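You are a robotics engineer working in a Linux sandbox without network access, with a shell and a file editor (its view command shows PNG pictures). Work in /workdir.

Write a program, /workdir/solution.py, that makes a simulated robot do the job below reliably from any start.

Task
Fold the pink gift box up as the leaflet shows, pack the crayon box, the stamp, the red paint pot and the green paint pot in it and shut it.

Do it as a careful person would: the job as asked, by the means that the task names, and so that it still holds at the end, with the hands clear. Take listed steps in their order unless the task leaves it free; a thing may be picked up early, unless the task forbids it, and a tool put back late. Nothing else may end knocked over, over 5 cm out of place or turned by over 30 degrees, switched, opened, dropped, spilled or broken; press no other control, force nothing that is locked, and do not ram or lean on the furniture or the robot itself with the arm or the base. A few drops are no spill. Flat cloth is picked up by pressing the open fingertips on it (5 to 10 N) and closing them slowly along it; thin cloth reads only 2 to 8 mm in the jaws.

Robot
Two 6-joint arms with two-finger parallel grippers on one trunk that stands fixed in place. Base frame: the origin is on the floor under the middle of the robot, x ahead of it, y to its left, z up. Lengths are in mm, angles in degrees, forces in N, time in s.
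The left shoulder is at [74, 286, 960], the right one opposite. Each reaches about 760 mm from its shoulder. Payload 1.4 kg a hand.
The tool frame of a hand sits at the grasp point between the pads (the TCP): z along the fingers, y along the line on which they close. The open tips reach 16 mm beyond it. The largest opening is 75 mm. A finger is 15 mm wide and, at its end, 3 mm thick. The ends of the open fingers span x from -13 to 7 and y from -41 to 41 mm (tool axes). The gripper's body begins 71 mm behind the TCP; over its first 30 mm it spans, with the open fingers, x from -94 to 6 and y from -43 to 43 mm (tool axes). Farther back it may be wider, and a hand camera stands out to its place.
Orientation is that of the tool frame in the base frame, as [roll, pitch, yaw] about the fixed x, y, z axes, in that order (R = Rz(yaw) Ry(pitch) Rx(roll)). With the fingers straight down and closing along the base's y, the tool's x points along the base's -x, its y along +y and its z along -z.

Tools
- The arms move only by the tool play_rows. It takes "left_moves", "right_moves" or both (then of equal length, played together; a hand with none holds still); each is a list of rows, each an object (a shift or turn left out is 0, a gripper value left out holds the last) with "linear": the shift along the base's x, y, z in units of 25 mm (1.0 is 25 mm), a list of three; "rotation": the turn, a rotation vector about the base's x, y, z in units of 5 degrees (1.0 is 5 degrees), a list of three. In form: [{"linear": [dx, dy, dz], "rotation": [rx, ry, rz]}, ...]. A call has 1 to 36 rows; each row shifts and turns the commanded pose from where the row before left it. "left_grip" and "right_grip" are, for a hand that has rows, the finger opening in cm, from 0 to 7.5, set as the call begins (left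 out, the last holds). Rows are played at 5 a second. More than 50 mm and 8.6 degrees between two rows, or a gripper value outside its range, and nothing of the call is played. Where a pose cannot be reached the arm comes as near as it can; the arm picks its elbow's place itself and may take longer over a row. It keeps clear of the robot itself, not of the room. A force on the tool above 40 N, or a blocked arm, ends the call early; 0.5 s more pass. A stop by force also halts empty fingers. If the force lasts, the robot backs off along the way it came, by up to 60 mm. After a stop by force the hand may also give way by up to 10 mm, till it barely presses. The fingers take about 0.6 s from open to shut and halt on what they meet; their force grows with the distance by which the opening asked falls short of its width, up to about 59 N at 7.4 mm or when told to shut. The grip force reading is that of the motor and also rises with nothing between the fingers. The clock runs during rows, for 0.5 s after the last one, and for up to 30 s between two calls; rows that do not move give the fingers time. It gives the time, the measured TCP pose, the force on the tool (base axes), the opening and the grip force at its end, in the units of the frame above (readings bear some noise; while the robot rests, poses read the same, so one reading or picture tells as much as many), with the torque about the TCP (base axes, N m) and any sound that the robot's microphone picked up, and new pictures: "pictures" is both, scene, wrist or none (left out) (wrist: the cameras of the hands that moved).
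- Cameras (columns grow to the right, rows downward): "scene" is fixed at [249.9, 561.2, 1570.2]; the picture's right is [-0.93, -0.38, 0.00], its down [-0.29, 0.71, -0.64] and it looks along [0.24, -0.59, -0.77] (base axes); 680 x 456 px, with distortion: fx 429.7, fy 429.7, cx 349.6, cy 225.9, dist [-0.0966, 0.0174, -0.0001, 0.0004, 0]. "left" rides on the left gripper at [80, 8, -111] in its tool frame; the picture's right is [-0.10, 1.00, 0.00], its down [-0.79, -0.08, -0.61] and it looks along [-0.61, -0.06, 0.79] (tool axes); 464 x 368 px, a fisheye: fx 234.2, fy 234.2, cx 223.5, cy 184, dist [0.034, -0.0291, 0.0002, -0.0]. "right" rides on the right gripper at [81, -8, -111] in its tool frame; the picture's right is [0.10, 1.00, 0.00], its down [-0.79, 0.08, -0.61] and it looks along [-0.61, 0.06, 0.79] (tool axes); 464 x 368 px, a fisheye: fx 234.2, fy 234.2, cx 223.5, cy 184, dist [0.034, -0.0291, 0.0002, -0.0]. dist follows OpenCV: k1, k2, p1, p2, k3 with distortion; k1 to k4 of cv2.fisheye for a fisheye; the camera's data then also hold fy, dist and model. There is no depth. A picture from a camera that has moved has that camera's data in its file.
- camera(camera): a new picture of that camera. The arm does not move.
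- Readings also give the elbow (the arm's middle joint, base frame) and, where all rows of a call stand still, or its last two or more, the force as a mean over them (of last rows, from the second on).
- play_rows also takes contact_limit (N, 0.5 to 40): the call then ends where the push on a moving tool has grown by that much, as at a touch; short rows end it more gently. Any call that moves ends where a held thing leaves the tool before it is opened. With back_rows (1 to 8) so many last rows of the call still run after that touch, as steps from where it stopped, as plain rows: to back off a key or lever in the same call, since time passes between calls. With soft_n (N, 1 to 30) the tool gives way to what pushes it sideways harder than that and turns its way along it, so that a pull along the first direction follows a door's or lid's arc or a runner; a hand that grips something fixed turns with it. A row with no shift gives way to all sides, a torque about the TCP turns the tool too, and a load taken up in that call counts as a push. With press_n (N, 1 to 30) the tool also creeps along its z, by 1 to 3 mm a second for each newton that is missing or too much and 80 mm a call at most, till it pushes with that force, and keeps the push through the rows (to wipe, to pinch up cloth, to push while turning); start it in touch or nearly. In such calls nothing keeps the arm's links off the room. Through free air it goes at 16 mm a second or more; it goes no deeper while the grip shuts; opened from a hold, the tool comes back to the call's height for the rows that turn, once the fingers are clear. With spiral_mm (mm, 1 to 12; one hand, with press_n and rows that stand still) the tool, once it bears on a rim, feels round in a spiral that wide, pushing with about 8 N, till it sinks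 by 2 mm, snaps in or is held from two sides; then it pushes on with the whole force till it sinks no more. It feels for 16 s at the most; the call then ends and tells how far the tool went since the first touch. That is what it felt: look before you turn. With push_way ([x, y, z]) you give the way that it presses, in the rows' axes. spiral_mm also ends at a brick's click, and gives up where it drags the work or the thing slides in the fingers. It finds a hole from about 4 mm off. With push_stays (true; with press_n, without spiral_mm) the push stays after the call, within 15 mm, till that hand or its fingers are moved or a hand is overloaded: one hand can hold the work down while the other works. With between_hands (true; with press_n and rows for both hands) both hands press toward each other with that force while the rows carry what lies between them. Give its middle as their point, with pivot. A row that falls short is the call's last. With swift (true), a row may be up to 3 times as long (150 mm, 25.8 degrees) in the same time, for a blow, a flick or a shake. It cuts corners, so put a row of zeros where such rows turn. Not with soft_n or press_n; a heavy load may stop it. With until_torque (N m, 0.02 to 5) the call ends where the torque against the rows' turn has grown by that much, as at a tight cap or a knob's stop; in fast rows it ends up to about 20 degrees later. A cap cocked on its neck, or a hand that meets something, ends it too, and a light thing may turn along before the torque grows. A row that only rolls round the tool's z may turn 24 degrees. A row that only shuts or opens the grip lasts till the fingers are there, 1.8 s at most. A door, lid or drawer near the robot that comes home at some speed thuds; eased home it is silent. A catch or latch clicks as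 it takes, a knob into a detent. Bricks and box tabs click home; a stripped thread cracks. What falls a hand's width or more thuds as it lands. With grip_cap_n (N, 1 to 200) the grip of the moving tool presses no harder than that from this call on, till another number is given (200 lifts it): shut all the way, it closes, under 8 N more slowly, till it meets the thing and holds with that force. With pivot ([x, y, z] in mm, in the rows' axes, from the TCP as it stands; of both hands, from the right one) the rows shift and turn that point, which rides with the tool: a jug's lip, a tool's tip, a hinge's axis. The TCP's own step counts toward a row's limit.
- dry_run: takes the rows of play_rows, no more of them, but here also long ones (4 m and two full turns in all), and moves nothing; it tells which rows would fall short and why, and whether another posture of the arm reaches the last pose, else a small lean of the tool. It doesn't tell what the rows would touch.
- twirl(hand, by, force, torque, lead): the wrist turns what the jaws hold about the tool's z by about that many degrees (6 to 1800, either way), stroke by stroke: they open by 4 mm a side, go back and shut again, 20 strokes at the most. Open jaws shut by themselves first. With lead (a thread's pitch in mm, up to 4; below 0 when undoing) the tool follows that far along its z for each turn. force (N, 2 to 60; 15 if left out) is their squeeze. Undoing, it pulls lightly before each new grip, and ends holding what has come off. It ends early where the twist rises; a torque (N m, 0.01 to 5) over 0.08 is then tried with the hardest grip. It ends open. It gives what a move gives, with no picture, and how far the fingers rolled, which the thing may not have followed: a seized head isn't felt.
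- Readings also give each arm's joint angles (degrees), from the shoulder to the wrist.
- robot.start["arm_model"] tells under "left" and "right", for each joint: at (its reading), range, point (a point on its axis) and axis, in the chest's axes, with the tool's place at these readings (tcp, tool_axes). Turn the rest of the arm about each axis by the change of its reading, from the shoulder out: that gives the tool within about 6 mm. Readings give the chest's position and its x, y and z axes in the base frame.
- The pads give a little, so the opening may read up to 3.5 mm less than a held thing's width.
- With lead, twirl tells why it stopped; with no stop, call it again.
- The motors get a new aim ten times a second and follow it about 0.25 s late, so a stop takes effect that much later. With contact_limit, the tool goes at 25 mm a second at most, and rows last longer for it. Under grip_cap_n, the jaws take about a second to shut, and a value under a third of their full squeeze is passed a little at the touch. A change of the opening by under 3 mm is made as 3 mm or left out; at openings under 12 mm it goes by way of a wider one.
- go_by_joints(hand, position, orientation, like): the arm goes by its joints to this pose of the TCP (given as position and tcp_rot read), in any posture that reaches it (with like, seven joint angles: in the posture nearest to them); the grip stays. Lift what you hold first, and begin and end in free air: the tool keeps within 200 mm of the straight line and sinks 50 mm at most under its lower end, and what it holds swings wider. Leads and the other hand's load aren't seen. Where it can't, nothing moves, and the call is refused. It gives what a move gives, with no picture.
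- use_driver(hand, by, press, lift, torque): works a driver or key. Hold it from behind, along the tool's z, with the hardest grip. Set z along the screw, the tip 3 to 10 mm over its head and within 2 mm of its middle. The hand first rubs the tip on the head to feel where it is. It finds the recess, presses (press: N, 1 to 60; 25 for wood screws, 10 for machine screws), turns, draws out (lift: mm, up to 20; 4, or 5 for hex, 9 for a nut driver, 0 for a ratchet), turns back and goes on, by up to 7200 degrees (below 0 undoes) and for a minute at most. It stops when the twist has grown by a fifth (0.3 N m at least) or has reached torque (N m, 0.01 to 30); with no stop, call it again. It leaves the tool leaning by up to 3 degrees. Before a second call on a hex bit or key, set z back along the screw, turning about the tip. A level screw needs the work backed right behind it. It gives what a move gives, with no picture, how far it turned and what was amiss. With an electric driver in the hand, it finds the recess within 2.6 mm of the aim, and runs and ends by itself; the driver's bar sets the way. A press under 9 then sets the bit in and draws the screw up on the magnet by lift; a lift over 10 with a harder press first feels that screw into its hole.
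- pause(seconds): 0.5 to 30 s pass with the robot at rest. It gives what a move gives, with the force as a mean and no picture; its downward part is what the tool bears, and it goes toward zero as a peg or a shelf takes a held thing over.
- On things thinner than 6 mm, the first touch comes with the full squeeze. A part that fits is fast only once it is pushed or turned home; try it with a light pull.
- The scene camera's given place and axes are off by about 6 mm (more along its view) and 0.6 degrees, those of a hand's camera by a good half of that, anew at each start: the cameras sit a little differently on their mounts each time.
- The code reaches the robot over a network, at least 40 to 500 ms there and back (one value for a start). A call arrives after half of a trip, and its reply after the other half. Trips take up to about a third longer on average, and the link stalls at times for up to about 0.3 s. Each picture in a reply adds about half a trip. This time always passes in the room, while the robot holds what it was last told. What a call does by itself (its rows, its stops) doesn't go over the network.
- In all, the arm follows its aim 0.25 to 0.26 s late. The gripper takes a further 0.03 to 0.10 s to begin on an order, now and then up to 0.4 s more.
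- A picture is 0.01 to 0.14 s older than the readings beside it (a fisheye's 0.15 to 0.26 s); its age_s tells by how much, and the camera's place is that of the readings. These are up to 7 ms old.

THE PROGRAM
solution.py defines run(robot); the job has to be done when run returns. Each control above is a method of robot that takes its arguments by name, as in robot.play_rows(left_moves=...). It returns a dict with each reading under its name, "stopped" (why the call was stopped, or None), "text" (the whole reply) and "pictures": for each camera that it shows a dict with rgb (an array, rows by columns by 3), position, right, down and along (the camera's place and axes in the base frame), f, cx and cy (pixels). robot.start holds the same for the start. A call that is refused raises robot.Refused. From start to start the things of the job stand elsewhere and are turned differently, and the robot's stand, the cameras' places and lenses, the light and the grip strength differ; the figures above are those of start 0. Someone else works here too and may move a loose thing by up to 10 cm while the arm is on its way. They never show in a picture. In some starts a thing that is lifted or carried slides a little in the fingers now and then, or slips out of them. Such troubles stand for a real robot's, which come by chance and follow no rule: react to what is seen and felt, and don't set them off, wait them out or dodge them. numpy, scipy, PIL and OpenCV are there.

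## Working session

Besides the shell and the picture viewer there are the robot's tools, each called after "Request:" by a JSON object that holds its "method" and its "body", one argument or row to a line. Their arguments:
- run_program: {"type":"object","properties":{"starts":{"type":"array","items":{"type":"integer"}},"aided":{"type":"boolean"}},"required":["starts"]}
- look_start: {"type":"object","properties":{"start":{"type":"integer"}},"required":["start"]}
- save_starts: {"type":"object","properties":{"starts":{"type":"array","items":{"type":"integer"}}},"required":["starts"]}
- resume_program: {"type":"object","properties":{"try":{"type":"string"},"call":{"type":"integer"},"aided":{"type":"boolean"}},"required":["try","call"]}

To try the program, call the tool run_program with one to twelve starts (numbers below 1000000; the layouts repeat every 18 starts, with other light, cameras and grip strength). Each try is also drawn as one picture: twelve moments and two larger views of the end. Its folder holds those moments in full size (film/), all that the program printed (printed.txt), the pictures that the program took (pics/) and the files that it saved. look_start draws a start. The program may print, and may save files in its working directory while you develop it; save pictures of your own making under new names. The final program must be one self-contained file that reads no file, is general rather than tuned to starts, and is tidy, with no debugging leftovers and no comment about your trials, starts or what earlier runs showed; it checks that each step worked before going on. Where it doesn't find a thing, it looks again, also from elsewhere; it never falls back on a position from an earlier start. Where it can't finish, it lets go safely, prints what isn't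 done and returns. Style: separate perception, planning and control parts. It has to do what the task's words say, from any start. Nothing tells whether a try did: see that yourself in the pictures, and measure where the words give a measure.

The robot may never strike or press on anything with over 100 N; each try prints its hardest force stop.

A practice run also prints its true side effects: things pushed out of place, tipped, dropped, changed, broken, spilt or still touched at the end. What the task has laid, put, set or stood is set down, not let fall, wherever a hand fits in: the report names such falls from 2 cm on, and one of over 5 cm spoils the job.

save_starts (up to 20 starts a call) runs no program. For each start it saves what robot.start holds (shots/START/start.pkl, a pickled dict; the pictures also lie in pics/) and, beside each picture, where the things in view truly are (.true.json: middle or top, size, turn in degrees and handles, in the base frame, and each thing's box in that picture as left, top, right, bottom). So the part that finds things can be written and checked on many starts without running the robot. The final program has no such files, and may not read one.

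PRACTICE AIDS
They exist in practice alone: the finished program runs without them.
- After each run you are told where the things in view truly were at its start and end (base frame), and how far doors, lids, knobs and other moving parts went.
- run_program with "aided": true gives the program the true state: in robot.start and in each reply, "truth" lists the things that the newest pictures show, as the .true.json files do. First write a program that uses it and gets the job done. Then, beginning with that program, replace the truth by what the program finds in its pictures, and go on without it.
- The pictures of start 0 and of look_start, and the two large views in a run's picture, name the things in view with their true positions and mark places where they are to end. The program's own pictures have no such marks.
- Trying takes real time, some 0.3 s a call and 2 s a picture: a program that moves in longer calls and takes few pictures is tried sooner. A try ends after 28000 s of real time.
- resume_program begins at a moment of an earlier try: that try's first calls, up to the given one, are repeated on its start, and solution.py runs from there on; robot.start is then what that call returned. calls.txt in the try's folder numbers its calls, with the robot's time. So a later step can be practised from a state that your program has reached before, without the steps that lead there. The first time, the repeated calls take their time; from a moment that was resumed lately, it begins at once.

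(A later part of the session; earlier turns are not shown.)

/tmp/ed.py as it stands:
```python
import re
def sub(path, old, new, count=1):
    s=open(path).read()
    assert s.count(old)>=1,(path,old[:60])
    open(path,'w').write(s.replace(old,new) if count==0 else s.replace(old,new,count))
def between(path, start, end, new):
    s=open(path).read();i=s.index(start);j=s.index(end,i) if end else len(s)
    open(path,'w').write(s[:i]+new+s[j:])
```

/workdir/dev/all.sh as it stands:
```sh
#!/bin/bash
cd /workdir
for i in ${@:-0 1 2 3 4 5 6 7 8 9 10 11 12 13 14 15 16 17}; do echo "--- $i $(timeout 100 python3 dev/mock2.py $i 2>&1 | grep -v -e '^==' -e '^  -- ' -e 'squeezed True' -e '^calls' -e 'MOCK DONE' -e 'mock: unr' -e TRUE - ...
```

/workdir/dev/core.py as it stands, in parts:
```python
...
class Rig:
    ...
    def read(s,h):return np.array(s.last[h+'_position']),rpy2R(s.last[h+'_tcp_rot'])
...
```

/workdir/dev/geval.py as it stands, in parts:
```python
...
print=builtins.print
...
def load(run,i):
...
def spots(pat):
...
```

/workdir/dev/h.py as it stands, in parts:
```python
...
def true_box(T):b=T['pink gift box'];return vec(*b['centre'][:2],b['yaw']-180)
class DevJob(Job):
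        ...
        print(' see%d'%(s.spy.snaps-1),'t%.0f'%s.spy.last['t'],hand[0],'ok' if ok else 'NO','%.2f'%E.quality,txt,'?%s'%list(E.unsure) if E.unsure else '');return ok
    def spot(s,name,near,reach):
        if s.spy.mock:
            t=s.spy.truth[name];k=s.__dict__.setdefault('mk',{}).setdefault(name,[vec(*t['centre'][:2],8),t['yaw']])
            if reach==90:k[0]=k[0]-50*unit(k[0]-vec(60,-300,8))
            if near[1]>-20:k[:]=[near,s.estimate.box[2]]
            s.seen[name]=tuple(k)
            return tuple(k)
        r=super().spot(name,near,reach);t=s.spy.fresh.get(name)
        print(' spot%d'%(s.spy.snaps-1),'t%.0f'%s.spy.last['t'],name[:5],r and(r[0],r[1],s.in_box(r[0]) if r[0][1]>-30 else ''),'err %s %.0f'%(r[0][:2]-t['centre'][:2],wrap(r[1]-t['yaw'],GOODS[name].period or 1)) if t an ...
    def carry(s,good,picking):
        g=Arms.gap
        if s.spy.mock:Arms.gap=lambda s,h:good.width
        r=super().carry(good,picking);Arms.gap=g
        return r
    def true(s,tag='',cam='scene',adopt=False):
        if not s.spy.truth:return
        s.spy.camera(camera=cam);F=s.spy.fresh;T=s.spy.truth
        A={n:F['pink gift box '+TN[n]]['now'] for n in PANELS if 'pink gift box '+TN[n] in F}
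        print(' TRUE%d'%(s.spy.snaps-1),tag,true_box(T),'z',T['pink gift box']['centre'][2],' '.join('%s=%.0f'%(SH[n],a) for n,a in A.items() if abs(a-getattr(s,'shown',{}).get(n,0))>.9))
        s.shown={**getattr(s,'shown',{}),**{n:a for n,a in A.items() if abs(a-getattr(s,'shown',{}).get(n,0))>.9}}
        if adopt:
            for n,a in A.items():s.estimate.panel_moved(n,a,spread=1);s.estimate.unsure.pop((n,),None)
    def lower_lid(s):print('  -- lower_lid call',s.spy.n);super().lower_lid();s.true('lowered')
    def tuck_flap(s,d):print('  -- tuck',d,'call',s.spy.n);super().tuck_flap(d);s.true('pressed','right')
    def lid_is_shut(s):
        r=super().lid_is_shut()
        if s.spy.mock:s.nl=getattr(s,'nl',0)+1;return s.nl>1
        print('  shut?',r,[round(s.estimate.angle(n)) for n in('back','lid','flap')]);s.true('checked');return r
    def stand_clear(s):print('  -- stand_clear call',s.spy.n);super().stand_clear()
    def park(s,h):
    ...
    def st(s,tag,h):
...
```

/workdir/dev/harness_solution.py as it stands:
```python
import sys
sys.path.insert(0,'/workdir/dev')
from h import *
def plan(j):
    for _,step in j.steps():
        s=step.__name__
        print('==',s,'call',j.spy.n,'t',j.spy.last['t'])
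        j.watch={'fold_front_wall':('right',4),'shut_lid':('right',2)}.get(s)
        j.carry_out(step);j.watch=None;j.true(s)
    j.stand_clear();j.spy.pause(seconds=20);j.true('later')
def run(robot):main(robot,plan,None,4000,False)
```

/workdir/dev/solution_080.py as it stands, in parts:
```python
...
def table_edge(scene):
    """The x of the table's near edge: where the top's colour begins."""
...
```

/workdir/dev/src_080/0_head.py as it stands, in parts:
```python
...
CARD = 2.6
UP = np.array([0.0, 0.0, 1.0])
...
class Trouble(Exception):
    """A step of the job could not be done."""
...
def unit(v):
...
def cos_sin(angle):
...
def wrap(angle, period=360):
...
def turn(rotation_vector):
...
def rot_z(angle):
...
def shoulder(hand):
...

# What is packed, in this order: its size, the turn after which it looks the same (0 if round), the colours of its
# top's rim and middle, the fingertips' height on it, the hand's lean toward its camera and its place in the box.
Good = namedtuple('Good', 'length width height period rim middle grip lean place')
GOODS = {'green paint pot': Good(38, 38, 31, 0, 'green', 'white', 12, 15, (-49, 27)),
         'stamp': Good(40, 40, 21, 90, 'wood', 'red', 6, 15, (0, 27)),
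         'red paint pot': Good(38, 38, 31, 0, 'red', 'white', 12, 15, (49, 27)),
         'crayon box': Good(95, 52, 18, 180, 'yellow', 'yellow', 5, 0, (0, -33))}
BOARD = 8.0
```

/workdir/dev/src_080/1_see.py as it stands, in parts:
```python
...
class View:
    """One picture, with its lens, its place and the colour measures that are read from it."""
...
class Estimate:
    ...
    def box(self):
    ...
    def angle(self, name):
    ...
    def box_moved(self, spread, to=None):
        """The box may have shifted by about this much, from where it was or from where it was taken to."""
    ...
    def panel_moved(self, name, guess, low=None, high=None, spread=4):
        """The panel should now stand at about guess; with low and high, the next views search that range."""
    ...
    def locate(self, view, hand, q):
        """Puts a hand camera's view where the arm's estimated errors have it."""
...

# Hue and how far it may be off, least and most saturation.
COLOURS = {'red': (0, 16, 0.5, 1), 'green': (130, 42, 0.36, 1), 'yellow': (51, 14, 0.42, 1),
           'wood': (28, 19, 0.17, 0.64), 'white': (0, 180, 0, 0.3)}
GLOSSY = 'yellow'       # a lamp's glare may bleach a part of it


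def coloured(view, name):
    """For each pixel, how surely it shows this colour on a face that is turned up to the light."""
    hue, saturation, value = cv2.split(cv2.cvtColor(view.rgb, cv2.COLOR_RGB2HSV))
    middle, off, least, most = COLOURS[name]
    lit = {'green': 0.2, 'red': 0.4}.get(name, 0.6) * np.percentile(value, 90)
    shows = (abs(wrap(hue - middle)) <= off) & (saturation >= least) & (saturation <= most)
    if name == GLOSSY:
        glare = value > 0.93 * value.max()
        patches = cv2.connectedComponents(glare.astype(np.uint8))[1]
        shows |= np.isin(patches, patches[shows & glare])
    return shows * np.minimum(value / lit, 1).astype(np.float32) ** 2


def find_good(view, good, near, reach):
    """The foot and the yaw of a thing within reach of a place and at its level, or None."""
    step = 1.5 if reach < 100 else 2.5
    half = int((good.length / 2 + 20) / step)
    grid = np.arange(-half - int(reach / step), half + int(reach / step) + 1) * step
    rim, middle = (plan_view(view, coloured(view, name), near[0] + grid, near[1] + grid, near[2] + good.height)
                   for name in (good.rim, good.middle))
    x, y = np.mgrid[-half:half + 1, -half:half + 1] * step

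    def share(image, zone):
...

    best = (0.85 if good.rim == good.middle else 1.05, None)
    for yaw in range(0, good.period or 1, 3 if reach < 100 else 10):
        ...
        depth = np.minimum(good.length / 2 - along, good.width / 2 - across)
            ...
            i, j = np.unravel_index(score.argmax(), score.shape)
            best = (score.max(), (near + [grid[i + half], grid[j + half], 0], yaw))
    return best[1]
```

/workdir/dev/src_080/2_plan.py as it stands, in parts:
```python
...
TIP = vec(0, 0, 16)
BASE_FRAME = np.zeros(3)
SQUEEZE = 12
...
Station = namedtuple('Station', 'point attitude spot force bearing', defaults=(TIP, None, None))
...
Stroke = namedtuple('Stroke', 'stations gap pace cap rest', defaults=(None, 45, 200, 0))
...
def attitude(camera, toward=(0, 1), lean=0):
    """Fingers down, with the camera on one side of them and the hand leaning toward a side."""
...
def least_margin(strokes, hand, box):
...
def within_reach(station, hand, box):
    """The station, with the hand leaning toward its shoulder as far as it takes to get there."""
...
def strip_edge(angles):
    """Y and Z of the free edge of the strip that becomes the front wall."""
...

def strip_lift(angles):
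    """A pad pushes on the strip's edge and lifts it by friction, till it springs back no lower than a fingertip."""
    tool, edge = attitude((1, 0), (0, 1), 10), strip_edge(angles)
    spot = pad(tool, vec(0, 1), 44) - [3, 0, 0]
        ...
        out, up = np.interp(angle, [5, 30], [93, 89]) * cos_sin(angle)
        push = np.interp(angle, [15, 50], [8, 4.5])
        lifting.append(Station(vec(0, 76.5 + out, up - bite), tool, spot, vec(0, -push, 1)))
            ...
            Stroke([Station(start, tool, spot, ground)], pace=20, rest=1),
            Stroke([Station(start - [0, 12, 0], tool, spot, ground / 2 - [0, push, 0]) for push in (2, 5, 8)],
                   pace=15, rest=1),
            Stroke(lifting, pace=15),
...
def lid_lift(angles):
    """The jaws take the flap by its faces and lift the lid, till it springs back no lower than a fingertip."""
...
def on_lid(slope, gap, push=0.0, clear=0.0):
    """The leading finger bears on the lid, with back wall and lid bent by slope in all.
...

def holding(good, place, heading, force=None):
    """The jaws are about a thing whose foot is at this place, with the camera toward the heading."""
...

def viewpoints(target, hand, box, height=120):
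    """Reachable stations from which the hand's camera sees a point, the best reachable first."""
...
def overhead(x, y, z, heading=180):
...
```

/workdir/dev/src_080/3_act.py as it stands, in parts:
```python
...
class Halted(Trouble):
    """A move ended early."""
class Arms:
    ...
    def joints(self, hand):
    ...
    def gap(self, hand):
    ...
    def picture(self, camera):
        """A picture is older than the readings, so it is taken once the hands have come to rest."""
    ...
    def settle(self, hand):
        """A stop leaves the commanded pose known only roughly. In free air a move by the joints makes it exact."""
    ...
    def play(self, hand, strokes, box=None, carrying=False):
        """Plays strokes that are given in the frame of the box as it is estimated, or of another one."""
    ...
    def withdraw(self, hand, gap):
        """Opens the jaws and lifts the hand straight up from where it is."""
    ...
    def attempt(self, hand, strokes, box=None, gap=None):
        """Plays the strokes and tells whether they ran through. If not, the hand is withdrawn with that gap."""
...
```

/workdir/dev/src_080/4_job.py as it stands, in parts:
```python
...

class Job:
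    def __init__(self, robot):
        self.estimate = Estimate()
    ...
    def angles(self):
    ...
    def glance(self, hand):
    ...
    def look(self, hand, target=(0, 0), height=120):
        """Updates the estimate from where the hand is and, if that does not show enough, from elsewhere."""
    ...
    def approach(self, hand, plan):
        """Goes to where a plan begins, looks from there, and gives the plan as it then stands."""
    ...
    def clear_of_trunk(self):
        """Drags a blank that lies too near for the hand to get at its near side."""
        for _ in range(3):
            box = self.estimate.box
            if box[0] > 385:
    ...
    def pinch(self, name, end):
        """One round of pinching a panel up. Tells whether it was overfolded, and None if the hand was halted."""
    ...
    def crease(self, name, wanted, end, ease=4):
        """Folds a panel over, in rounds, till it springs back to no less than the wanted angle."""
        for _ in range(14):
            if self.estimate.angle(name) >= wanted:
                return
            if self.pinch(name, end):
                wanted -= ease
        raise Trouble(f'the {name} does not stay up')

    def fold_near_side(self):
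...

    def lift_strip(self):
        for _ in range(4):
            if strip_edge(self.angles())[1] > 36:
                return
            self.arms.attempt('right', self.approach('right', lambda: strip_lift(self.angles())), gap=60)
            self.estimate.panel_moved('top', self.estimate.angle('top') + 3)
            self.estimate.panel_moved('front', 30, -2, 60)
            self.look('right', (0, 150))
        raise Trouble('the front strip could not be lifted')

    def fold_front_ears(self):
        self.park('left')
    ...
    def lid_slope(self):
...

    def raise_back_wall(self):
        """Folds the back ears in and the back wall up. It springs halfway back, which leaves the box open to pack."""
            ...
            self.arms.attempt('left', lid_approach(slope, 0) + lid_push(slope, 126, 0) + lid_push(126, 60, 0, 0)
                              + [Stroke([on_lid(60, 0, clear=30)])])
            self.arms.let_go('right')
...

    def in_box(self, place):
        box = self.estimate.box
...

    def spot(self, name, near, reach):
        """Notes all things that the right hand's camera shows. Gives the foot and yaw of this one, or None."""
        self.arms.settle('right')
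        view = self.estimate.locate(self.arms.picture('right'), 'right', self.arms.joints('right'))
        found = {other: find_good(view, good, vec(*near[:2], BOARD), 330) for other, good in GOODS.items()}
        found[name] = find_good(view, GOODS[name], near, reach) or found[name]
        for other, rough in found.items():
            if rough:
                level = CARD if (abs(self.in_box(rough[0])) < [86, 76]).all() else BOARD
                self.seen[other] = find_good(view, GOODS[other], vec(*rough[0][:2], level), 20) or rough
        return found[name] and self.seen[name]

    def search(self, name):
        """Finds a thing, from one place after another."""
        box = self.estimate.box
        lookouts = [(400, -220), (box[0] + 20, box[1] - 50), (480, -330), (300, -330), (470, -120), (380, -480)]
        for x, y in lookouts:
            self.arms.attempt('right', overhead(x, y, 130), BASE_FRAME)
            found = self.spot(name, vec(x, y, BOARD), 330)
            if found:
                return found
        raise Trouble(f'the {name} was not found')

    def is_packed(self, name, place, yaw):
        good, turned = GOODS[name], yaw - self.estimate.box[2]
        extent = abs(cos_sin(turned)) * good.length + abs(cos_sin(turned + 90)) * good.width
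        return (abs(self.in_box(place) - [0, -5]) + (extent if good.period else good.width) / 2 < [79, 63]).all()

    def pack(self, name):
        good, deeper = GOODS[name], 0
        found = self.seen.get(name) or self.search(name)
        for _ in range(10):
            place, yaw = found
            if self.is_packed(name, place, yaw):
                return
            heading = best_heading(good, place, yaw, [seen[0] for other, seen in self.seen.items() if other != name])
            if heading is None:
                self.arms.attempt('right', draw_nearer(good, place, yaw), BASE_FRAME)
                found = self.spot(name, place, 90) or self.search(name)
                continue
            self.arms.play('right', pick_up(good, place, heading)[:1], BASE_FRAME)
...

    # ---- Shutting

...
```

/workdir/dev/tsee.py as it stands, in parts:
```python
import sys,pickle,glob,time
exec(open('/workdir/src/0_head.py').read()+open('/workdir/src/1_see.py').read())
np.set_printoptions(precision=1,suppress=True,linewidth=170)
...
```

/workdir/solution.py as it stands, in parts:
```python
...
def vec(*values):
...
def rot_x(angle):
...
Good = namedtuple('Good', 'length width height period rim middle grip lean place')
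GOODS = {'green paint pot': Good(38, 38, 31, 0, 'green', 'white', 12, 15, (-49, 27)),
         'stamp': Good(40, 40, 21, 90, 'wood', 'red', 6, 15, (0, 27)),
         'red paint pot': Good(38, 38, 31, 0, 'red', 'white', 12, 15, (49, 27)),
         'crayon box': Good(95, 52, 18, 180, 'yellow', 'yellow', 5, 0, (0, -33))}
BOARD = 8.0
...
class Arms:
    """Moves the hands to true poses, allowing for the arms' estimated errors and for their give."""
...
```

```bash
cd /workdir; cat dev/geval.py | head -40; cat > /tmp/px.py <<'E'
import json,cv2,numpy as np
for n,(x,y) in (('635',(137,120)),('638',(330,103)),('641',(126,103)),('648',(370,188))):
    im=cv2.imread('/workdir/runs/080_start103/pics/%s_right.png'%n)[...,::-1].astype(np.float32)
    h=cv2.cvtColor(cv2.GaussianBlur(im,(0,0),.7),cv2.COLOR_RGB2HSV)
    p=h[y-9:y+9,x-9:x+9].reshape(-1,3);p[:,0]=(p[:,0]+180)%360-180
    print(n,np.percentile(p,[10,50,90],0).round(2).T.tolist(),np.percentile(h[...,2],90))
    H=(h[...,0]+180)%360-180;m=(abs(H)<25)&(h[...,1]>.5)&(h[...,2]>50);m[y-25:y+25,x-25:x+25]=0
    print('   others',m.sum(),np.percentile(np.c_[H[m],h[m][:,1:]],[10,50,90,99],0).round(2).T.tolist())
E
python3 /tmp/px.py
```

```text
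import sys,pickle,glob,re,builtins,inspect
sys.path.insert(0,'/workdir/dev')
from h import *
import h
print=builtins.print
src=open('/workdir/src/1_see.py').read();src=src[src.index('def find_good'):].replace('return best[1]','return best')
exec(src.replace('def find_good','def fg'),h.__dict__)
def load(run,i):
    d=pickle.load(open(run+'/snap%03d.pkl'%i,'rb'));p=dict(d['pic']);p['rgb']=cv2.imdecode(p['rgb'],1);E=Estimate();E.__dict__.update(d['est'])
    L=d['last'];r=L['right_tcp_rot'];q=inverse((vec(*L['right_position']),rot_z(r[2])@rot_y(r[1])@rot_x(r[0])),'right')
    return d,E,E.locate(View(p),'right',q),q
def spots(pat):
    for run in sorted(glob.glob('/workdir/runs/'+pat)):
        for m in re.finditer(r' spot(\d+) t\d+ (\w+)',open(run+'/log.txt').read()):yield run,int(m[1]),m[2]
if __name__=='__main__':
    for run,i,nm in spots(sys.argv[1]):
        d,E,v,q=load(run,i);T=d['truth'];off=E.box[:2]-true_box(T)[:2];out=[]
        for n,g in GOODS.items():
            s,r=h.fg(v,g,vec(*d['last']['right_position'][:2],BOARD),330)
            if r is None:out.append('      -      ');continue
            c=vec(*T[n]['centre']);lev=CARD if r[0][1]>-30 else BOARD
            s2,r2=h.fg(v,g,vec(*r[0][:2],lev),20);r=r2 or r;e=r[0][:2]-c[:2]-off
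            out.append('%.2f%s%3.0f,%3.0f%s'%(s,'*' if n.startswith(nm) else ' ',*e,'!' if np.linalg.norm(e)>11 else ' '))
        if len(sys.argv)>2 or '!' in ''.join(out):print(run[23:],i,' | '.join(out),flush=True)
635 [[-0.57, 0.76, 4.62], [0.49, 0.66, 0.82], [85.43, 130.79, 167.67]] 185.53151
   others 3320 [[-6.99, -4.82, 12.72, 24.42], [0.51, 0.54, 0.65, 0.73], [53.42, 64.21, 94.29, 203.32]]
638 [[-0.19, 1.97, 4.14], [0.49, 0.69, 0.83], [114.67, 208.32, 252.89]] 224.29976
   others 590 [[-6.92, -4.71, 10.46, 23.64], [0.5, 0.52, 0.8, 0.92], [59.28, 84.52, 240.98, 248.93]]
641 [[-1.17, 1.11, 2.05], [0.53, 0.69, 0.84], [142.51, 184.3, 213.82]] 204.35423
   others 2442 [[-7.11, -4.85, 5.97, 20.87], [0.51, 0.52, 0.58, 0.75], [53.98, 67.96, 169.52, 203.78]]
648 [[1.12, 2.32, 20.34], [0.18, 0.73, 0.82], [97.98, 144.67, 228.53]] 209.64185
   others 291 [[-7.32, -5.0, 0.59, 18.03], [0.5, 0.52, 0.55, 0.63], [53.41, 73.79, 181.34, 221.33]]
```

```bash
cd /workdir; cp dev/harness_solution.py solution.py; cat > /tmp/top.py <<'E'
import sys,json
sys.path.insert(0,'/workdir/dev')
from geval import *
h.COLOURS['scarlet']=(2,12,0.58,1)
src=open('/workdir/src/1_see.py').read();src=src[src.index('def coloured'):].replace('return best[1]','return best').replace("0.85 if good.rim == good.middle else 1.05","0.3").replace("'red': 0.4","'red': 0.4,'scarlet':0.55")
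exec(src.replace('def find_good','def fg'),h.__dict__)
TOP={'green paint pot':Good(38,38,21,0,'green','green',5,15,None),'red paint pot':Good(38,38,21,0,'scarlet','scarlet',5,15,None),'stamp':Good(38,38,16,0,'wood','wood',5,15,None)}
for n in (635,638,641,644,648,651,654):
    p=json.load(open('/workdir/runs/080_start103/pics/%d_right.json'%n));p['rgb']=cv2.imread('/workdir/runs/080_start103/pics/%d_right.png'%n)[...,::-1]
    v=View(p);o=[]
    for k,g in TOP.items():
        s,r=h.fg(v,g,vec(*v.eye[:2],0),330);o.append('%s %.2f %s'%(k[:3],s,r and r[0][:2]))
    print(n,o)
stats={k:([],[]) for k in TOP}
for j,(run,i,nm) in enumerate(spots('079*')):
    d,E,v,q=load(run,i);T=d['truth'];off=E.box[:2]-true_box(T)[:2]
    for n,g in TOP.items():
        c=vec(*T[n]['centre']);near=vec(*d['last']['right_position'][:2],BOARD)
        s,r=h.fg(v,g,near,330)
        if r is None:continue
        e=np.linalg.norm(r[0][:2]-c[:2]-off)
        stats[n][int(e>35)].append((round(float(s),2),run[-2:],i,r[0][:2].round().astype(int).tolist()))
for n,(t,f) in stats.items():print(n,'true',len(t),np.percentile([x[0] for x in t],[10,50,90]).tolist(),'false',len(f),sorted(f)[::-1][:8])
E
timeout 550 python3 /tmp/top.py
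```

```text
635 ['gre 0.30 None', 'red 1.30 [394.  -78.2]', 'sta 1.52 [274.  154.3]']
638 ['gre 0.30 None', 'red 1.32 [414.9 -90. ]', 'sta 1.55 [294.9 -55. ]']
641 ['gre 0.30 None', 'red 1.43 [388.2 -75.5]', 'sta 1.55 [240.7 234.5]']
644 ['gre 0.30 None', 'red 1.05 [ 419.4 -107.1]', 'sta 0.30 None']
648 ['gre 0.30 None', 'red 1.52 [433.1 -94.8]', 'sta 1.56 [ 205.6 -177.3]']
651 ['gre 0.30 None', 'red 1.52 [405. -85.]', 'sta 1.11 [392.5  52.5]']
654 ['gre 0.30 None', 'red 0.30 None', 'sta 1.55 [ 294.3 -310.2]']
green paint pot true 29 [0.55, 0.96, 1.1699999999999997] false 0 []
red paint pot true 38 [0.577, 0.765, 1.356] false 1 [(0.95, '42', 81, [466, -252])]
stamp true 65 [1.014, 1.14, 1.236] false 38 [(1.61, '35', 83, [179, -84]), (1.59, '35', 89, [142, -147]), (1.59, '34', 97, [259, 329]), (1.58, '42', 89, [240, -235]), (1.58, '34', 84, [266, -75]), (1.57, '51', 83, [638, -321]), (1.57, '51', 77, [289, -48]), (1.57, '46', 89, [217, -28])]
```

```bash
cd /workdir; grep -E 'TRUE[0-9]+ (fold|turn|raise|pack|shut|lowered|find)|MARGIN|>>' runs/079_start51/log.txt | cut -c1-150 | awk '{k=$1$2$3; if(!(k in s)||$1!="MARGIN"){print; s[k]=1}}' | head -40; python3 - <<'E'
import json,glob
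exec(open('/workdir/dev/solution_080.py').read())
o=[]
for s in range(100,112):
    d='/workdir/runs/080_start%d/pics/'%s
    p=json.load(open(d+'003_scene.json'));p['rgb']=cv2.imread(d+'003_scene.png')[...,::-1]
    o.append((s,float(table_edge(View(p)))))
print(o)
E
```

```text
 TRUE6 find_box [438. 107. -22.] z 741.0 
 TRUE13 fold_near_side [432. 109. -21.] z 742.0 s-=83
 TRUE20 fold_near_wing [434. 382.   0.] z 742.0 w-=91
 TRUE23 turn_box [ 431.  205. -179.] z 742.0 
 TRUE40 fold_other_side [ 359.  140. -180.] z 742.0 s+=83 w+=91
 TRUE54 fold_front_ears [ 360.  142. -180.] z 741.0 front=31 top=3 inner=9 s-=82 s+=79 fe-=82 fe+=78
   >> 354 heard: click, click
   >> 355 stopped in row 2 (right hand): the force on the tool passed its limit at 40 N (the readings are from after the stop); the commanded pose is 
   MARGIN right 0.5 [  0.   56.5 110. ] [46.1 68.2 24.5 87.3 90.  46.2]
   MARGIN right -10.2 [ 0. 72. 83.] [ 53.   76.8  13.8  89.4  90.  -36. ]
 TRUE64 fold_front_wall [ 359.  139. -181.] z 742.0 top=88 inner=92 flap=57
 TRUE75 raise_back_wall [ 338.   50. -179.] z 741.0 top=92 inner=87 lid=13 s-=90 s+=90
 TRUE92 pack_goods [ 338.   50. -179.] z 741.0 back=39 be-=94 be+=94
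 TRUE95 lowered [ 338.   52. -179.] z 741.0 
 TRUE112 shut_lid [ 337.   49. -180.] z 741.0 
[(100, 189.0), (101, 192.0), (102, 306.0), (103, 297.0), (104, 294.0), (105, 282.0), (106, 294.0), (107, 150.0), (108, 297.0), (109, 252.0), (110, 258.0), (111, 249.0)]
```

```bash
cd /workdir && python3 - <<'E'
import sys; sys.path.insert(0,'/tmp')
from ed import *
between('src/0_head.py','# What is packed, in this order',None,'''# What is packed, in this order: its size, the turn after which it looks the same (0 if round), the colours of its
# top's rim and middle and how well they must match, the fingertips' height on it, the hand's lean toward its camera
# and its place in the box.
Good = namedtuple('Good', 'length width height period rim middle match grip lean place')
GOODS = {'green paint pot': Good(38, 38, 31, 0, 'green', 'white', 1.05, 12, 15, (-49, 27)),
         'stamp': Good(40, 40, 21, 90, 'wood', 'red', 1.05, 6, 15, (0, 27)),
         'red paint pot': Good(38, 38, 31, 0, 'red', 'white', 1.05, 12, 15, (49, 27)),
         'crayon box': Good(95, 52, 18, 180, 'yellow', 'yellow', 0.85, 5, 0, (0, -33))}
# A pot that has fallen over shows as a lump of its colour, and is taken lower down.
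TOPPLED = {name: GOODS[name]._replace(length=41, width=41, height=17, rim=colour, middle=colour, grip=5)
           for name, colour in (('green paint pot', 'green'), ('red paint pot', 'deep red'))}
BOARD = 8.0

# A good as it is seen, with its foot and its yaw in the base frame.
Thing = namedtuple('Thing', 'good place yaw')


def in_box(place, box):
    return rot_z(-box[2])[:2, :2] @ (place[:2] - box[:2])


def on_table(place, box):
    return box[:2] + rot_z(box[2])[:2, :2] @ place
''')
between('src/1_see.py','# Hue and how far it may be off','GLOSSY =','''# Hue and how far it may be off, least and most saturation, and brightness as a share of the picture's.
COLOURS = {'red': (0, 16, 0.5, 1, 0.4), 'deep red': (2, 12, 0.57, 1, 0.5), 'green': (130, 42, 0.36, 1, 0.2),
           'yellow': (51, 14, 0.42, 1, 0.6), 'wood': (28, 19, 0.17, 0.64, 0.6), 'white': (0, 180, 0, 0.3, 0.6)}
''')
sub('src/1_see.py','''    middle, off, least, most = COLOURS[name]
    lit = {'green': 0.2, 'red': 0.4}.get(name, 0.6) * np.percentile(value, 90)
''','''    middle, off, least, most, bright = COLOURS[name]
    lit = bright * np.percentile(value, 90)
''')
sub('src/1_see.py','"""The foot and the yaw of a thing within reach of a place and at its level, or None."""','"""The thing, if it shows within reach of a place and at its level."""')
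sub('src/1_see.py','best = (0.85 if good.rim == good.middle else 1.05, None)','best = (good.match, None)')
sub('src/1_see.py','best = (score.max(), (near + [grid[i + half], grid[j + half], 0], yaw))','best = (score.max(), Thing(good, near + [grid[i + half], grid[j + half], 0], yaw))')

sub('src/2_plan.py','''def strip_lift(angles):
    """A pad pushes on the strip's edge and lifts it by friction, till it springs back no lower than a fingertip."""
''','''def strip_lift(angles, force):
    """A pad pushes on the strip's edge and lifts it by friction, till it springs back no lower than a fingertip."""
''')
sub('src/2_plan.py','push = np.interp(angle, [15, 50], [8, 4.5])','push = np.interp(angle, [15, 50], [force, 4.5])')
sub('src/2_plan.py','''            Stroke([Station(start - [0, 12, 0], tool, spot, ground / 2 - [0, push, 0]) for push in (2, 5, 8)],
''','''            Stroke([Station(start - [0, 12, 0], tool, spot, ground / 2 - [0, push, 0]) for push in (2, 5, force)],
''')
between('src/2_plan.py','def holding(good','def viewpoints','''def grasp(good, heading):
    camera = cos_sin(heading)
    return attitude(camera, camera, good.lean)


def holding(good, place, tool, force=None):
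    """The jaws are about a thing whose foot is at this place."""
    return Station(place + UP * good.grip, tool, TIP + [2, 0, 0], force)


def pick_up(good, place, tool):
    """The strokes that take a thing from above and lift it."""
    above, grip, lifted = (holding(good, place + UP * z, tool) for z in (50, 0, 62 - place[2]))
    return [Stroke([above], min(good.width + 24, 75), rest=1), Stroke([grip], pace=20, rest=1),
            Stroke([], 0, cap=SQUEEZE, rest=3), Stroke([lifted], pace=30, cap=SQUEEZE)]


def best_grasp(thing, others, box):
    """The attitude in which the right hand takes a thing with its fingers clear of the others and of the box's walls.

    To reach a thing that lies far off, the hand leans toward its shoulder as little as will do.
    """
    good, place, yaw = thing
    pivot = np.cross(UP, unit((shoulder('right') - place) * [1, 1, 0]))

    def room(finger):
        to_wall = abs((abs(in_box(finger, box)) - [86, 74]).max())
        return min([22, to_wall] + [np.linalg.norm(finger - other.place[:2]) - 20 for other in others])

    def merit(heading, lean):
        fingers = place[:2] + np.outer([-1, 1], cos_sin(heading + 90)) * (good.width / 2 + 14)
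        margin = least_margin(pick_up(good, place, turn(lean * pivot) @ grasp(good, heading)), 'right', BASE_FRAME)
        return (min(map(room, fingers)) + np.interp(margin, [-10, 7, 18, 50], [-100, 7, 18, 22])
                - abs(wrap(heading - 180)) / 45 - 1.5 * lean)

    choices = [(heading + yaw, lean) for heading in range(0, 360, good.period or 30) for lean in range(0, 17, 4)]
    heading, lean = max(choices, key=lambda choice: merit(*choice))
    return turn(lean * pivot) @ grasp(good, heading)


def put_down(good, box, gap):
    """The strokes that set a thing, held with this gap, at its place in the box, and those that leave it there."""
    def over(z, force=None):
        return holding(good, vec(*good.place, CARD + z), grasp(good, 0), force)

    return ([Stroke([over(62)], pace=35, cap=SQUEEZE),
             Stroke([over(12), over(0, -2.5 * UP)], pace=18, cap=SQUEEZE, rest=1)],
            [Stroke([over(0)], max(gap, good.width) + 9, rest=1),
             Stroke([over(35), within_reach(over(70), 'right', box)], pace=30, rest=1)])


def is_packed(thing, box):
    """Whether a thing lies in the box, clear of where the flap and wings go and of the other things' places."""
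    good, turned = thing.good, thing.yaw - box[2] if thing.good.period else 0
    centre = in_box(thing.place, box)
    half = (abs(cos_sin(turned)) * good.length + abs(cos_sin(turned + 90)) * good.width) / 2
    overlaps = [(half + vec(other.length, other.width) / 2 - abs(centre - other.place)).min()
                for other in GOODS.values() if other.place != good.place]
    return (abs(centre - [0, -5]) + half < [79, 63]).all() and max(overlaps) < 5


''')

sub('src/4_job.py','''class Job:
''','''def tries_until(done, most, trouble):
    """Counts off the tries at something, till it is done."""
    for count in range(most):
        if done():
            return
        yield count
    if not done():
        raise Trouble(trouble)


class Job:
''')
sub('src/4_job.py','''        for _ in range(14):
            if self.estimate.angle(name) >= wanted:
                return
            if self.pinch(name, end):
                wanted -= ease
        raise Trouble(f'the {name} does not stay up')
''','''        for _ in tries_until(lambda: self.estimate.angle(name) >= wanted, 14, f'the {name} does not stay up'):
            if self.pinch(name, end):
                wanted -= ease
''')
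between('src/4_job.py','    def lift_strip(self):','    def fold_front_ears','''    def lift_strip(self):
        for tries in tries_until(lambda: strip_edge(self.angles())[1] > 36, 7, 'the front strip could not be lifted'):
            force = min(8 + 2.5 * tries, 14)
            self.arms.attempt('right', self.approach('right', lambda: strip_lift(self.angles(), force)), gap=60)
            self.estimate.panel_moved('top', self.estimate.angle('top') + 3)
            self.estimate.panel_moved('front', 30, -2, 60)
            self.look('right', (0, 150))

''')
between('src/4_job.py','''        for _ in range(3):
            if self.lid_slope() > 8:''','    def raise_back_wall','''        for _ in tries_until(lambda: self.lid_slope() > 8, 4, 'the lid could not be lifted'):
            self.arms.attempt('left', self.approach('left', lambda: lid_lift(self.angles())), gap=60)
            self.estimate.panel_moved('back', 11, -2, 40)
            self.look('left', (0, -200))

''')
sub('src/4_job.py','on_lid(60, 0, clear=30)','on_lid(60, 0, clear=50)')
between('src/4_job.py','    def in_box(self, place):','    # ---- Shutting','''    def spot(self, name, near, reach):
        """Notes all things that the right hand's camera shows. Gives this one, upright or toppled, or None."""
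        self.arms.settle('right')
        view = self.estimate.locate(self.arms.picture('right'), 'right', self.arms.joints('right'))
        found = {other: find_good(view, good, vec(*near[:2], BOARD), 330) for other, good in GOODS.items()}
        found[name] = find_good(view, GOODS[name], near, reach) or found[name]
        if not found[name] and name in TOPPLED:
            found[name] = find_good(view, TOPPLED[name], near, 330)
        for other, rough in found.items():
            if rough:
                level = CARD if (abs(in_box(rough.place, self.estimate.box)) < [86, 76]).all() else BOARD
                self.seen[other] = find_good(view, rough.good, vec(*rough.place[:2], level), 20) or rough
        return found[name] and self.seen[name]

    def search(self, name):
        """Finds a thing, from one place after another."""
        box = self.estimate.box
        lookouts = [(400, -220), (box[0] + 20, box[1] - 50), (480, -330), (300, -330), (470, -120), (380, -480)]
        for x, y in lookouts:
            self.arms.attempt('right', overhead(x, y, 130), BASE_FRAME)
            found = self.spot(name, vec(x, y, BOARD), 330)
            if found:
                return found
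        raise Trouble(f'the {name} was not found')

    def pack(self, name):
        """Goes over a thing, takes it if a look from there shows it as expected, and looks where it has got to."""
        thing, deeper = self.seen.get(name) or self.search(name), 0
        for _ in tries_until(lambda: is_packed(thing, self.estimate.box), 10, f'the {name} could not be packed'):
            tool = best_grasp(thing, [seen for other, seen in self.seen.items() if other != name], self.estimate.box)
            self.arms.attempt('right', pick_up(thing.good, thing.place, tool)[:1], BASE_FRAME)
            found = self.spot(name, thing.place, 40)
            turned = wrap(found.yaw - thing.yaw, thing.good.period) if found and thing.good.period else 0
            if found and np.linalg.norm(found.place - thing.place) < 25 and abs(turned) < 20:
                place = found.place
                if self.carry(found.good, pick_up(found.good, place - UP * deeper, rot_z(turned) @ tool)):
                    place = vec(*on_table(found.good.place, self.estimate.box), CARD)
                else:
                    deeper = 4
                found = self.spot(name, place, 40)
            thing = found or self.search(name)

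    def carry(self, good, picking):
        """Takes a thing and sets it in the box. False if it was missed or lost on the way."""
        try:
            self.arms.play('right', picking[:3], BASE_FRAME)
            laying, leaving = put_down(good, self.estimate.box, min(self.arms.gap('right'), good.width + 10))
            for strokes, frame in ((picking[3:], BASE_FRAME), (laying[:1], None), (laying[1:], None)):
                if self.arms.gap('right') < good.width / 2:
                    raise Halted('nothing is held')
                self.arms.play('right', strokes, frame, carrying=True)
        except Halted:
            self.arms.withdraw('right', good.width + 16)
            return False
        self.arms.play('right', leaving)
        self.estimate.box_moved(4)
        self.glance('right')
        return True

    def pack_goods(self):
        """Packs one thing after another, and again those that a last look does not show in the box."""
        def missing():
            return [name for name in GOODS
                    if name not in self.seen or not is_packed(self.seen[name], self.estimate.box)]

        for _ in tries_until(lambda: not missing(), 3, 'a thing does not stay in the box'):
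            for name in missing():
                self.pack(name)

''')
E
awk 'length>120 {print FILENAME": "FNR": "length}' src/*.py; cat dev/mock2.py | head -70
```

```text
import sys,importlib.util
sys.path.insert(0,'/workdir/dev')
from mock import *
import h
r=Mock(int(sys.argv[1])%18)
if len(sys.argv)>2:
    E=list(h.records(sys.argv[2]));e=E[-1] if len(sys.argv)<4 else min(E,key=lambda e:abs(e[3]['t']-float(sys.argv[3])))
    r.s.update(e[3]);r.s['truth']=list(pickle.loads(e[2])[2].values());r.s['text']='';r.start=dict(r.s)
sp=importlib.util.spec_from_file_location('sol','/workdir/solution.py');m=importlib.util.module_from_spec(sp);sp.loader.exec_module(m)
os.makedirs('/tmp/mock',exist_ok=True);os.chdir('/tmp/mock');m.run(r);print('MOCK DONE')
```

```bash
cd /workdir && python3 - <<'E'
import sys; sys.path.insert(0,'/tmp')
from ed import *
between('dev/h.py','    def spot(s,name,near,reach):','    def true(s,tag','''    def spot(s,name,near,reach):
        if s.spy.mock:
            t=s.spy.truth[name];k=s.__dict__.setdefault('mk',{}).setdefault(name,[vec(*t['centre'][:2],8),t['yaw']])
            if near[1]>-20 and reach<100:k[:]=[near,s.estimate.box[2]]
            s.seen[name]=Thing(GOODS[name],*k)
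            return s.seen[name]
        r=super().spot(name,near,reach);t=s.spy.fresh.get(name)
        print(' spot%d'%(s.spy.snaps-1),'t%.0f'%s.spy.last['t'],name[:5],r and('TOPPLED '*(r.good!=GOODS[name])+'%s %d %s'%(r[1],r[2],in_box(r[1],s.estimate.box) if r[1][1]>-30 else '')),'err %s %.0f'%(r[1][:2]-t['centre'][:2],wrap(r[2]-t['yaw'],GOODS[name].period or 1)) if t and r else '',t and'true %s tilt %s'%(t['centre'],t.get('tilt')));return r
    drops=None
    def carry(s,good,picking):
        g=Arms.gap
        if s.spy.mock:Arms.gap=lambda s,h:good.width
        tool=picking[1].stations[0].attitude;print('  carry',good.rim,'tool z',tool[:,2]*57.3,'margin %.0f'%least_margin(picking,'right',BASE_FRAME))
        if s.drops is not None and good.place not in s.drops:
            s.drops.append(good.place);rng=np.random.default_rng(int(s.spy.last['t']*10));A=s.arms
            try:
                A.play('right',picking,BASE_FRAME,carrying=True)
                a=picking[3].stations[0];b=put_down(good,s.estimate.box,40)[0][0].stations[0];box=s.estimate.box
                topple=good.period==0 and rng.random()<.6;k=rng.uniform(.1,.55) if topple else rng.uniform(.2,.95)
                p=a.point*(1-k)+k*vec(*on_table(b.point[:2],box),b.point[2]);tool=grasp(good,180)
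                if topple:tool=rot_x(rng.uniform(50,62))@tool;p=p+UP*15
                A.play('right',[Stroke([a._replace(point=p,attitude=tool)],pace=35,cap=SQUEEZE)],BASE_FRAME,carrying=True)
                A.play('right',[Stroke([],good.width+14,rest=3)]);print('  FORCED DROP',topple,'%.2f'%k,p,in_box(p,box))
                if topple:A.play('right',[Stroke([a._replace(point=p+UP*30,attitude=grasp(good,180))],pace=35)],BASE_FRAME)
            except Halted as e:print('  drop halted',e)
            A.withdraw('right',good.width+16);Arms.gap=g;return False
        r=super().carry(good,picking);Arms.gap=g
        return r
''')
open('dev/h.py','a').write('''
_play=Arms.play
def _play2(s,hand,strokes,box=None,carrying=False):
    j=DevJob.spy.job
    for k in strokes:
        _play(s,hand,[k],box,carrying)
        if getattr(j,'verbose',0) and not j.spy.mock:j.st('v',hand)
Arms.play=_play2
def _verbose(name):
    f=getattr(Job,name)
    def g(s,*a):
        s.verbose=1
        try:return f(s,*a)
        finally:s.verbose=0
    setattr(Job,name,g)
_verbose('lift_strip')
''')
open('dev/harness_drop.py','w').write(open('dev/harness_solution.py').read().replace('def plan(j):\n','''def plan(j):
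    c=true_box(j.spy.truth)[:2]
    if min(np.linalg.norm(c-p) for p in([461,213],[438,107]))>4:j.drops=[]
'''))
E
cp dev/harness_drop.py solution.py; timeout 560 dev/all.sh 0 5 6 9 12 13 14 15
```

```text
--- 0   carry wood tool z [ 14.7  -1.6 -55.3] margin 58
  FORCED DROP False 0.82 [370.6 -32.2  70.1] [-12.6  87.2]
  carry red tool z [ 14.6   2.6 -55.3] margin 47
  FORCED DROP True 0.21 [ 468.  -203.1   89.5] [-110.   258.1]
  carry yellow tool z [  4.   -0.  -57.2] margin 15
  FORCED DROP False 0.60 [450.5 -66.6  68.6] [-92.5 121.6]
--- 5   carry wood tool z [ 14.6  -2.8 -55.3] margin 54
  FORCED DROP False 0.33 [ 408.9 -113.3   68.9] [-50.9 168.3]
  carry red tool z [ 14.8   1.3 -55.3] margin 41
  FORCED DROP False 0.67 [379.3 -32.3  75.7] [-21.3  87.3]
  carry yellow tool z [  7.8   1.5 -56.7] margin 20
  FORCED DROP False 0.74 [421.1  13.3  68.9] [-63.1  41.7]
--- 6   carry wood tool z [ 14.8   0.3 -55.3] margin 36
  FORCED DROP False 0.34 [ 491.6 -148.6   68.9] [-133.6  203.6]
  carry red tool z [ 14.5  -3.3 -55.3] margin 50
  FORCED DROP True 0.52 [ 392.3 -123.6   90.3] [-34.3 178.6]
  carry yellow tool z [  0.    0.  -57.3] margin 39
  FORCED DROP False 0.46 [378.5 -99.4  68.2] [-20.5 154.4]
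--- 9   carry wood tool z [ 14.7  -2.1 -55.3] margin 49
  FORCED DROP False 0.39 [ 447.7 -174.7   69. ] [-89.7 229.7]
  carry red tool z [ 14.7   2.1 -55.3] margin 57
  FORCED DROP True 0.22 [ 395.3 -256.4   89.6] [-37.3 311.4]
  carry yellow tool z [  0.    0.  -57.3] margin 38
  FORCED DROP False 0.53 [349.1 -92.4  68.4] [  8.9 147.4]
--- 12   carry red tool z [ 14.6   2.6 -55.3] margin 48
  FORCED DROP False 0.59 [383.  -60.4  75.5] [-25.  115.4]
  carry yellow tool z [  4.    0.6 -57.2] margin 23
   MARGIN right -10.2 [ 516.4 -144.7   67.7] [17.2 78.4 13.8 87.9 90.  17.2]
  FORCED DROP False 0.26 [ 516.4 -144.7   67.7] [-158.4  199.7]
   MARGIN right -10.2 [ 518.2 -144.8   69.6] [17.2 78.2 13.8 88.1 90.  17.2]
--- 13   carry green tool z [ 14.8  -0.5 -55.3] margin 43
  carry wood tool z [ 14.8   0.5 -55.3] margin 56
  carry red tool z [ 14.1   4.6 -55.3] margin 43
  carry yellow tool z [ 11.7   2.3 -56. ] margin 26
--- 14   FORCED DROP False 0.68 [388.2 -53.1  69.8] [-22.2 108.1]
  carry red tool z [ 14.8   1.  -55.3] margin 43
  FORCED DROP True 0.38 [ 443.9 -110.7   90. ] [-77.9 165.7]
  carry yellow tool z [  7.9   0.9 -56.7] margin 24
  FORCED DROP False 0.93 [383.4  63.4  69.4] [-17.4  -8.4]
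   MARGIN right -1.9 [  0.  -33.   69.6] [47.8 74.1 22.1 83.9 90.  47.8]
--- 15   carry green tool z [ 14.8  -1.3 -55.3] margin 41
  carry wood tool z [ 14.8  -0.3 -55.3] margin 55
  carry red tool z [ 14.3   3.8 -55.3] margin 42
  carry yellow tool z [ 11.9   0.2 -56. ] margin 24
```

```bash
cd /workdir && rm -rf dev/src_081 && cp -r src dev/src_081; head -8 solution.py
```

```text
import sys
sys.path.insert(0,'/workdir/dev')
from h import *
def plan(j):
    c=true_box(j.spy.truth)[:2]
    if min(np.linalg.norm(c-p) for p in([461,213],[438,107]))>4:j.drops=[]
    for _,step in j.steps():
        s=step.__name__
```

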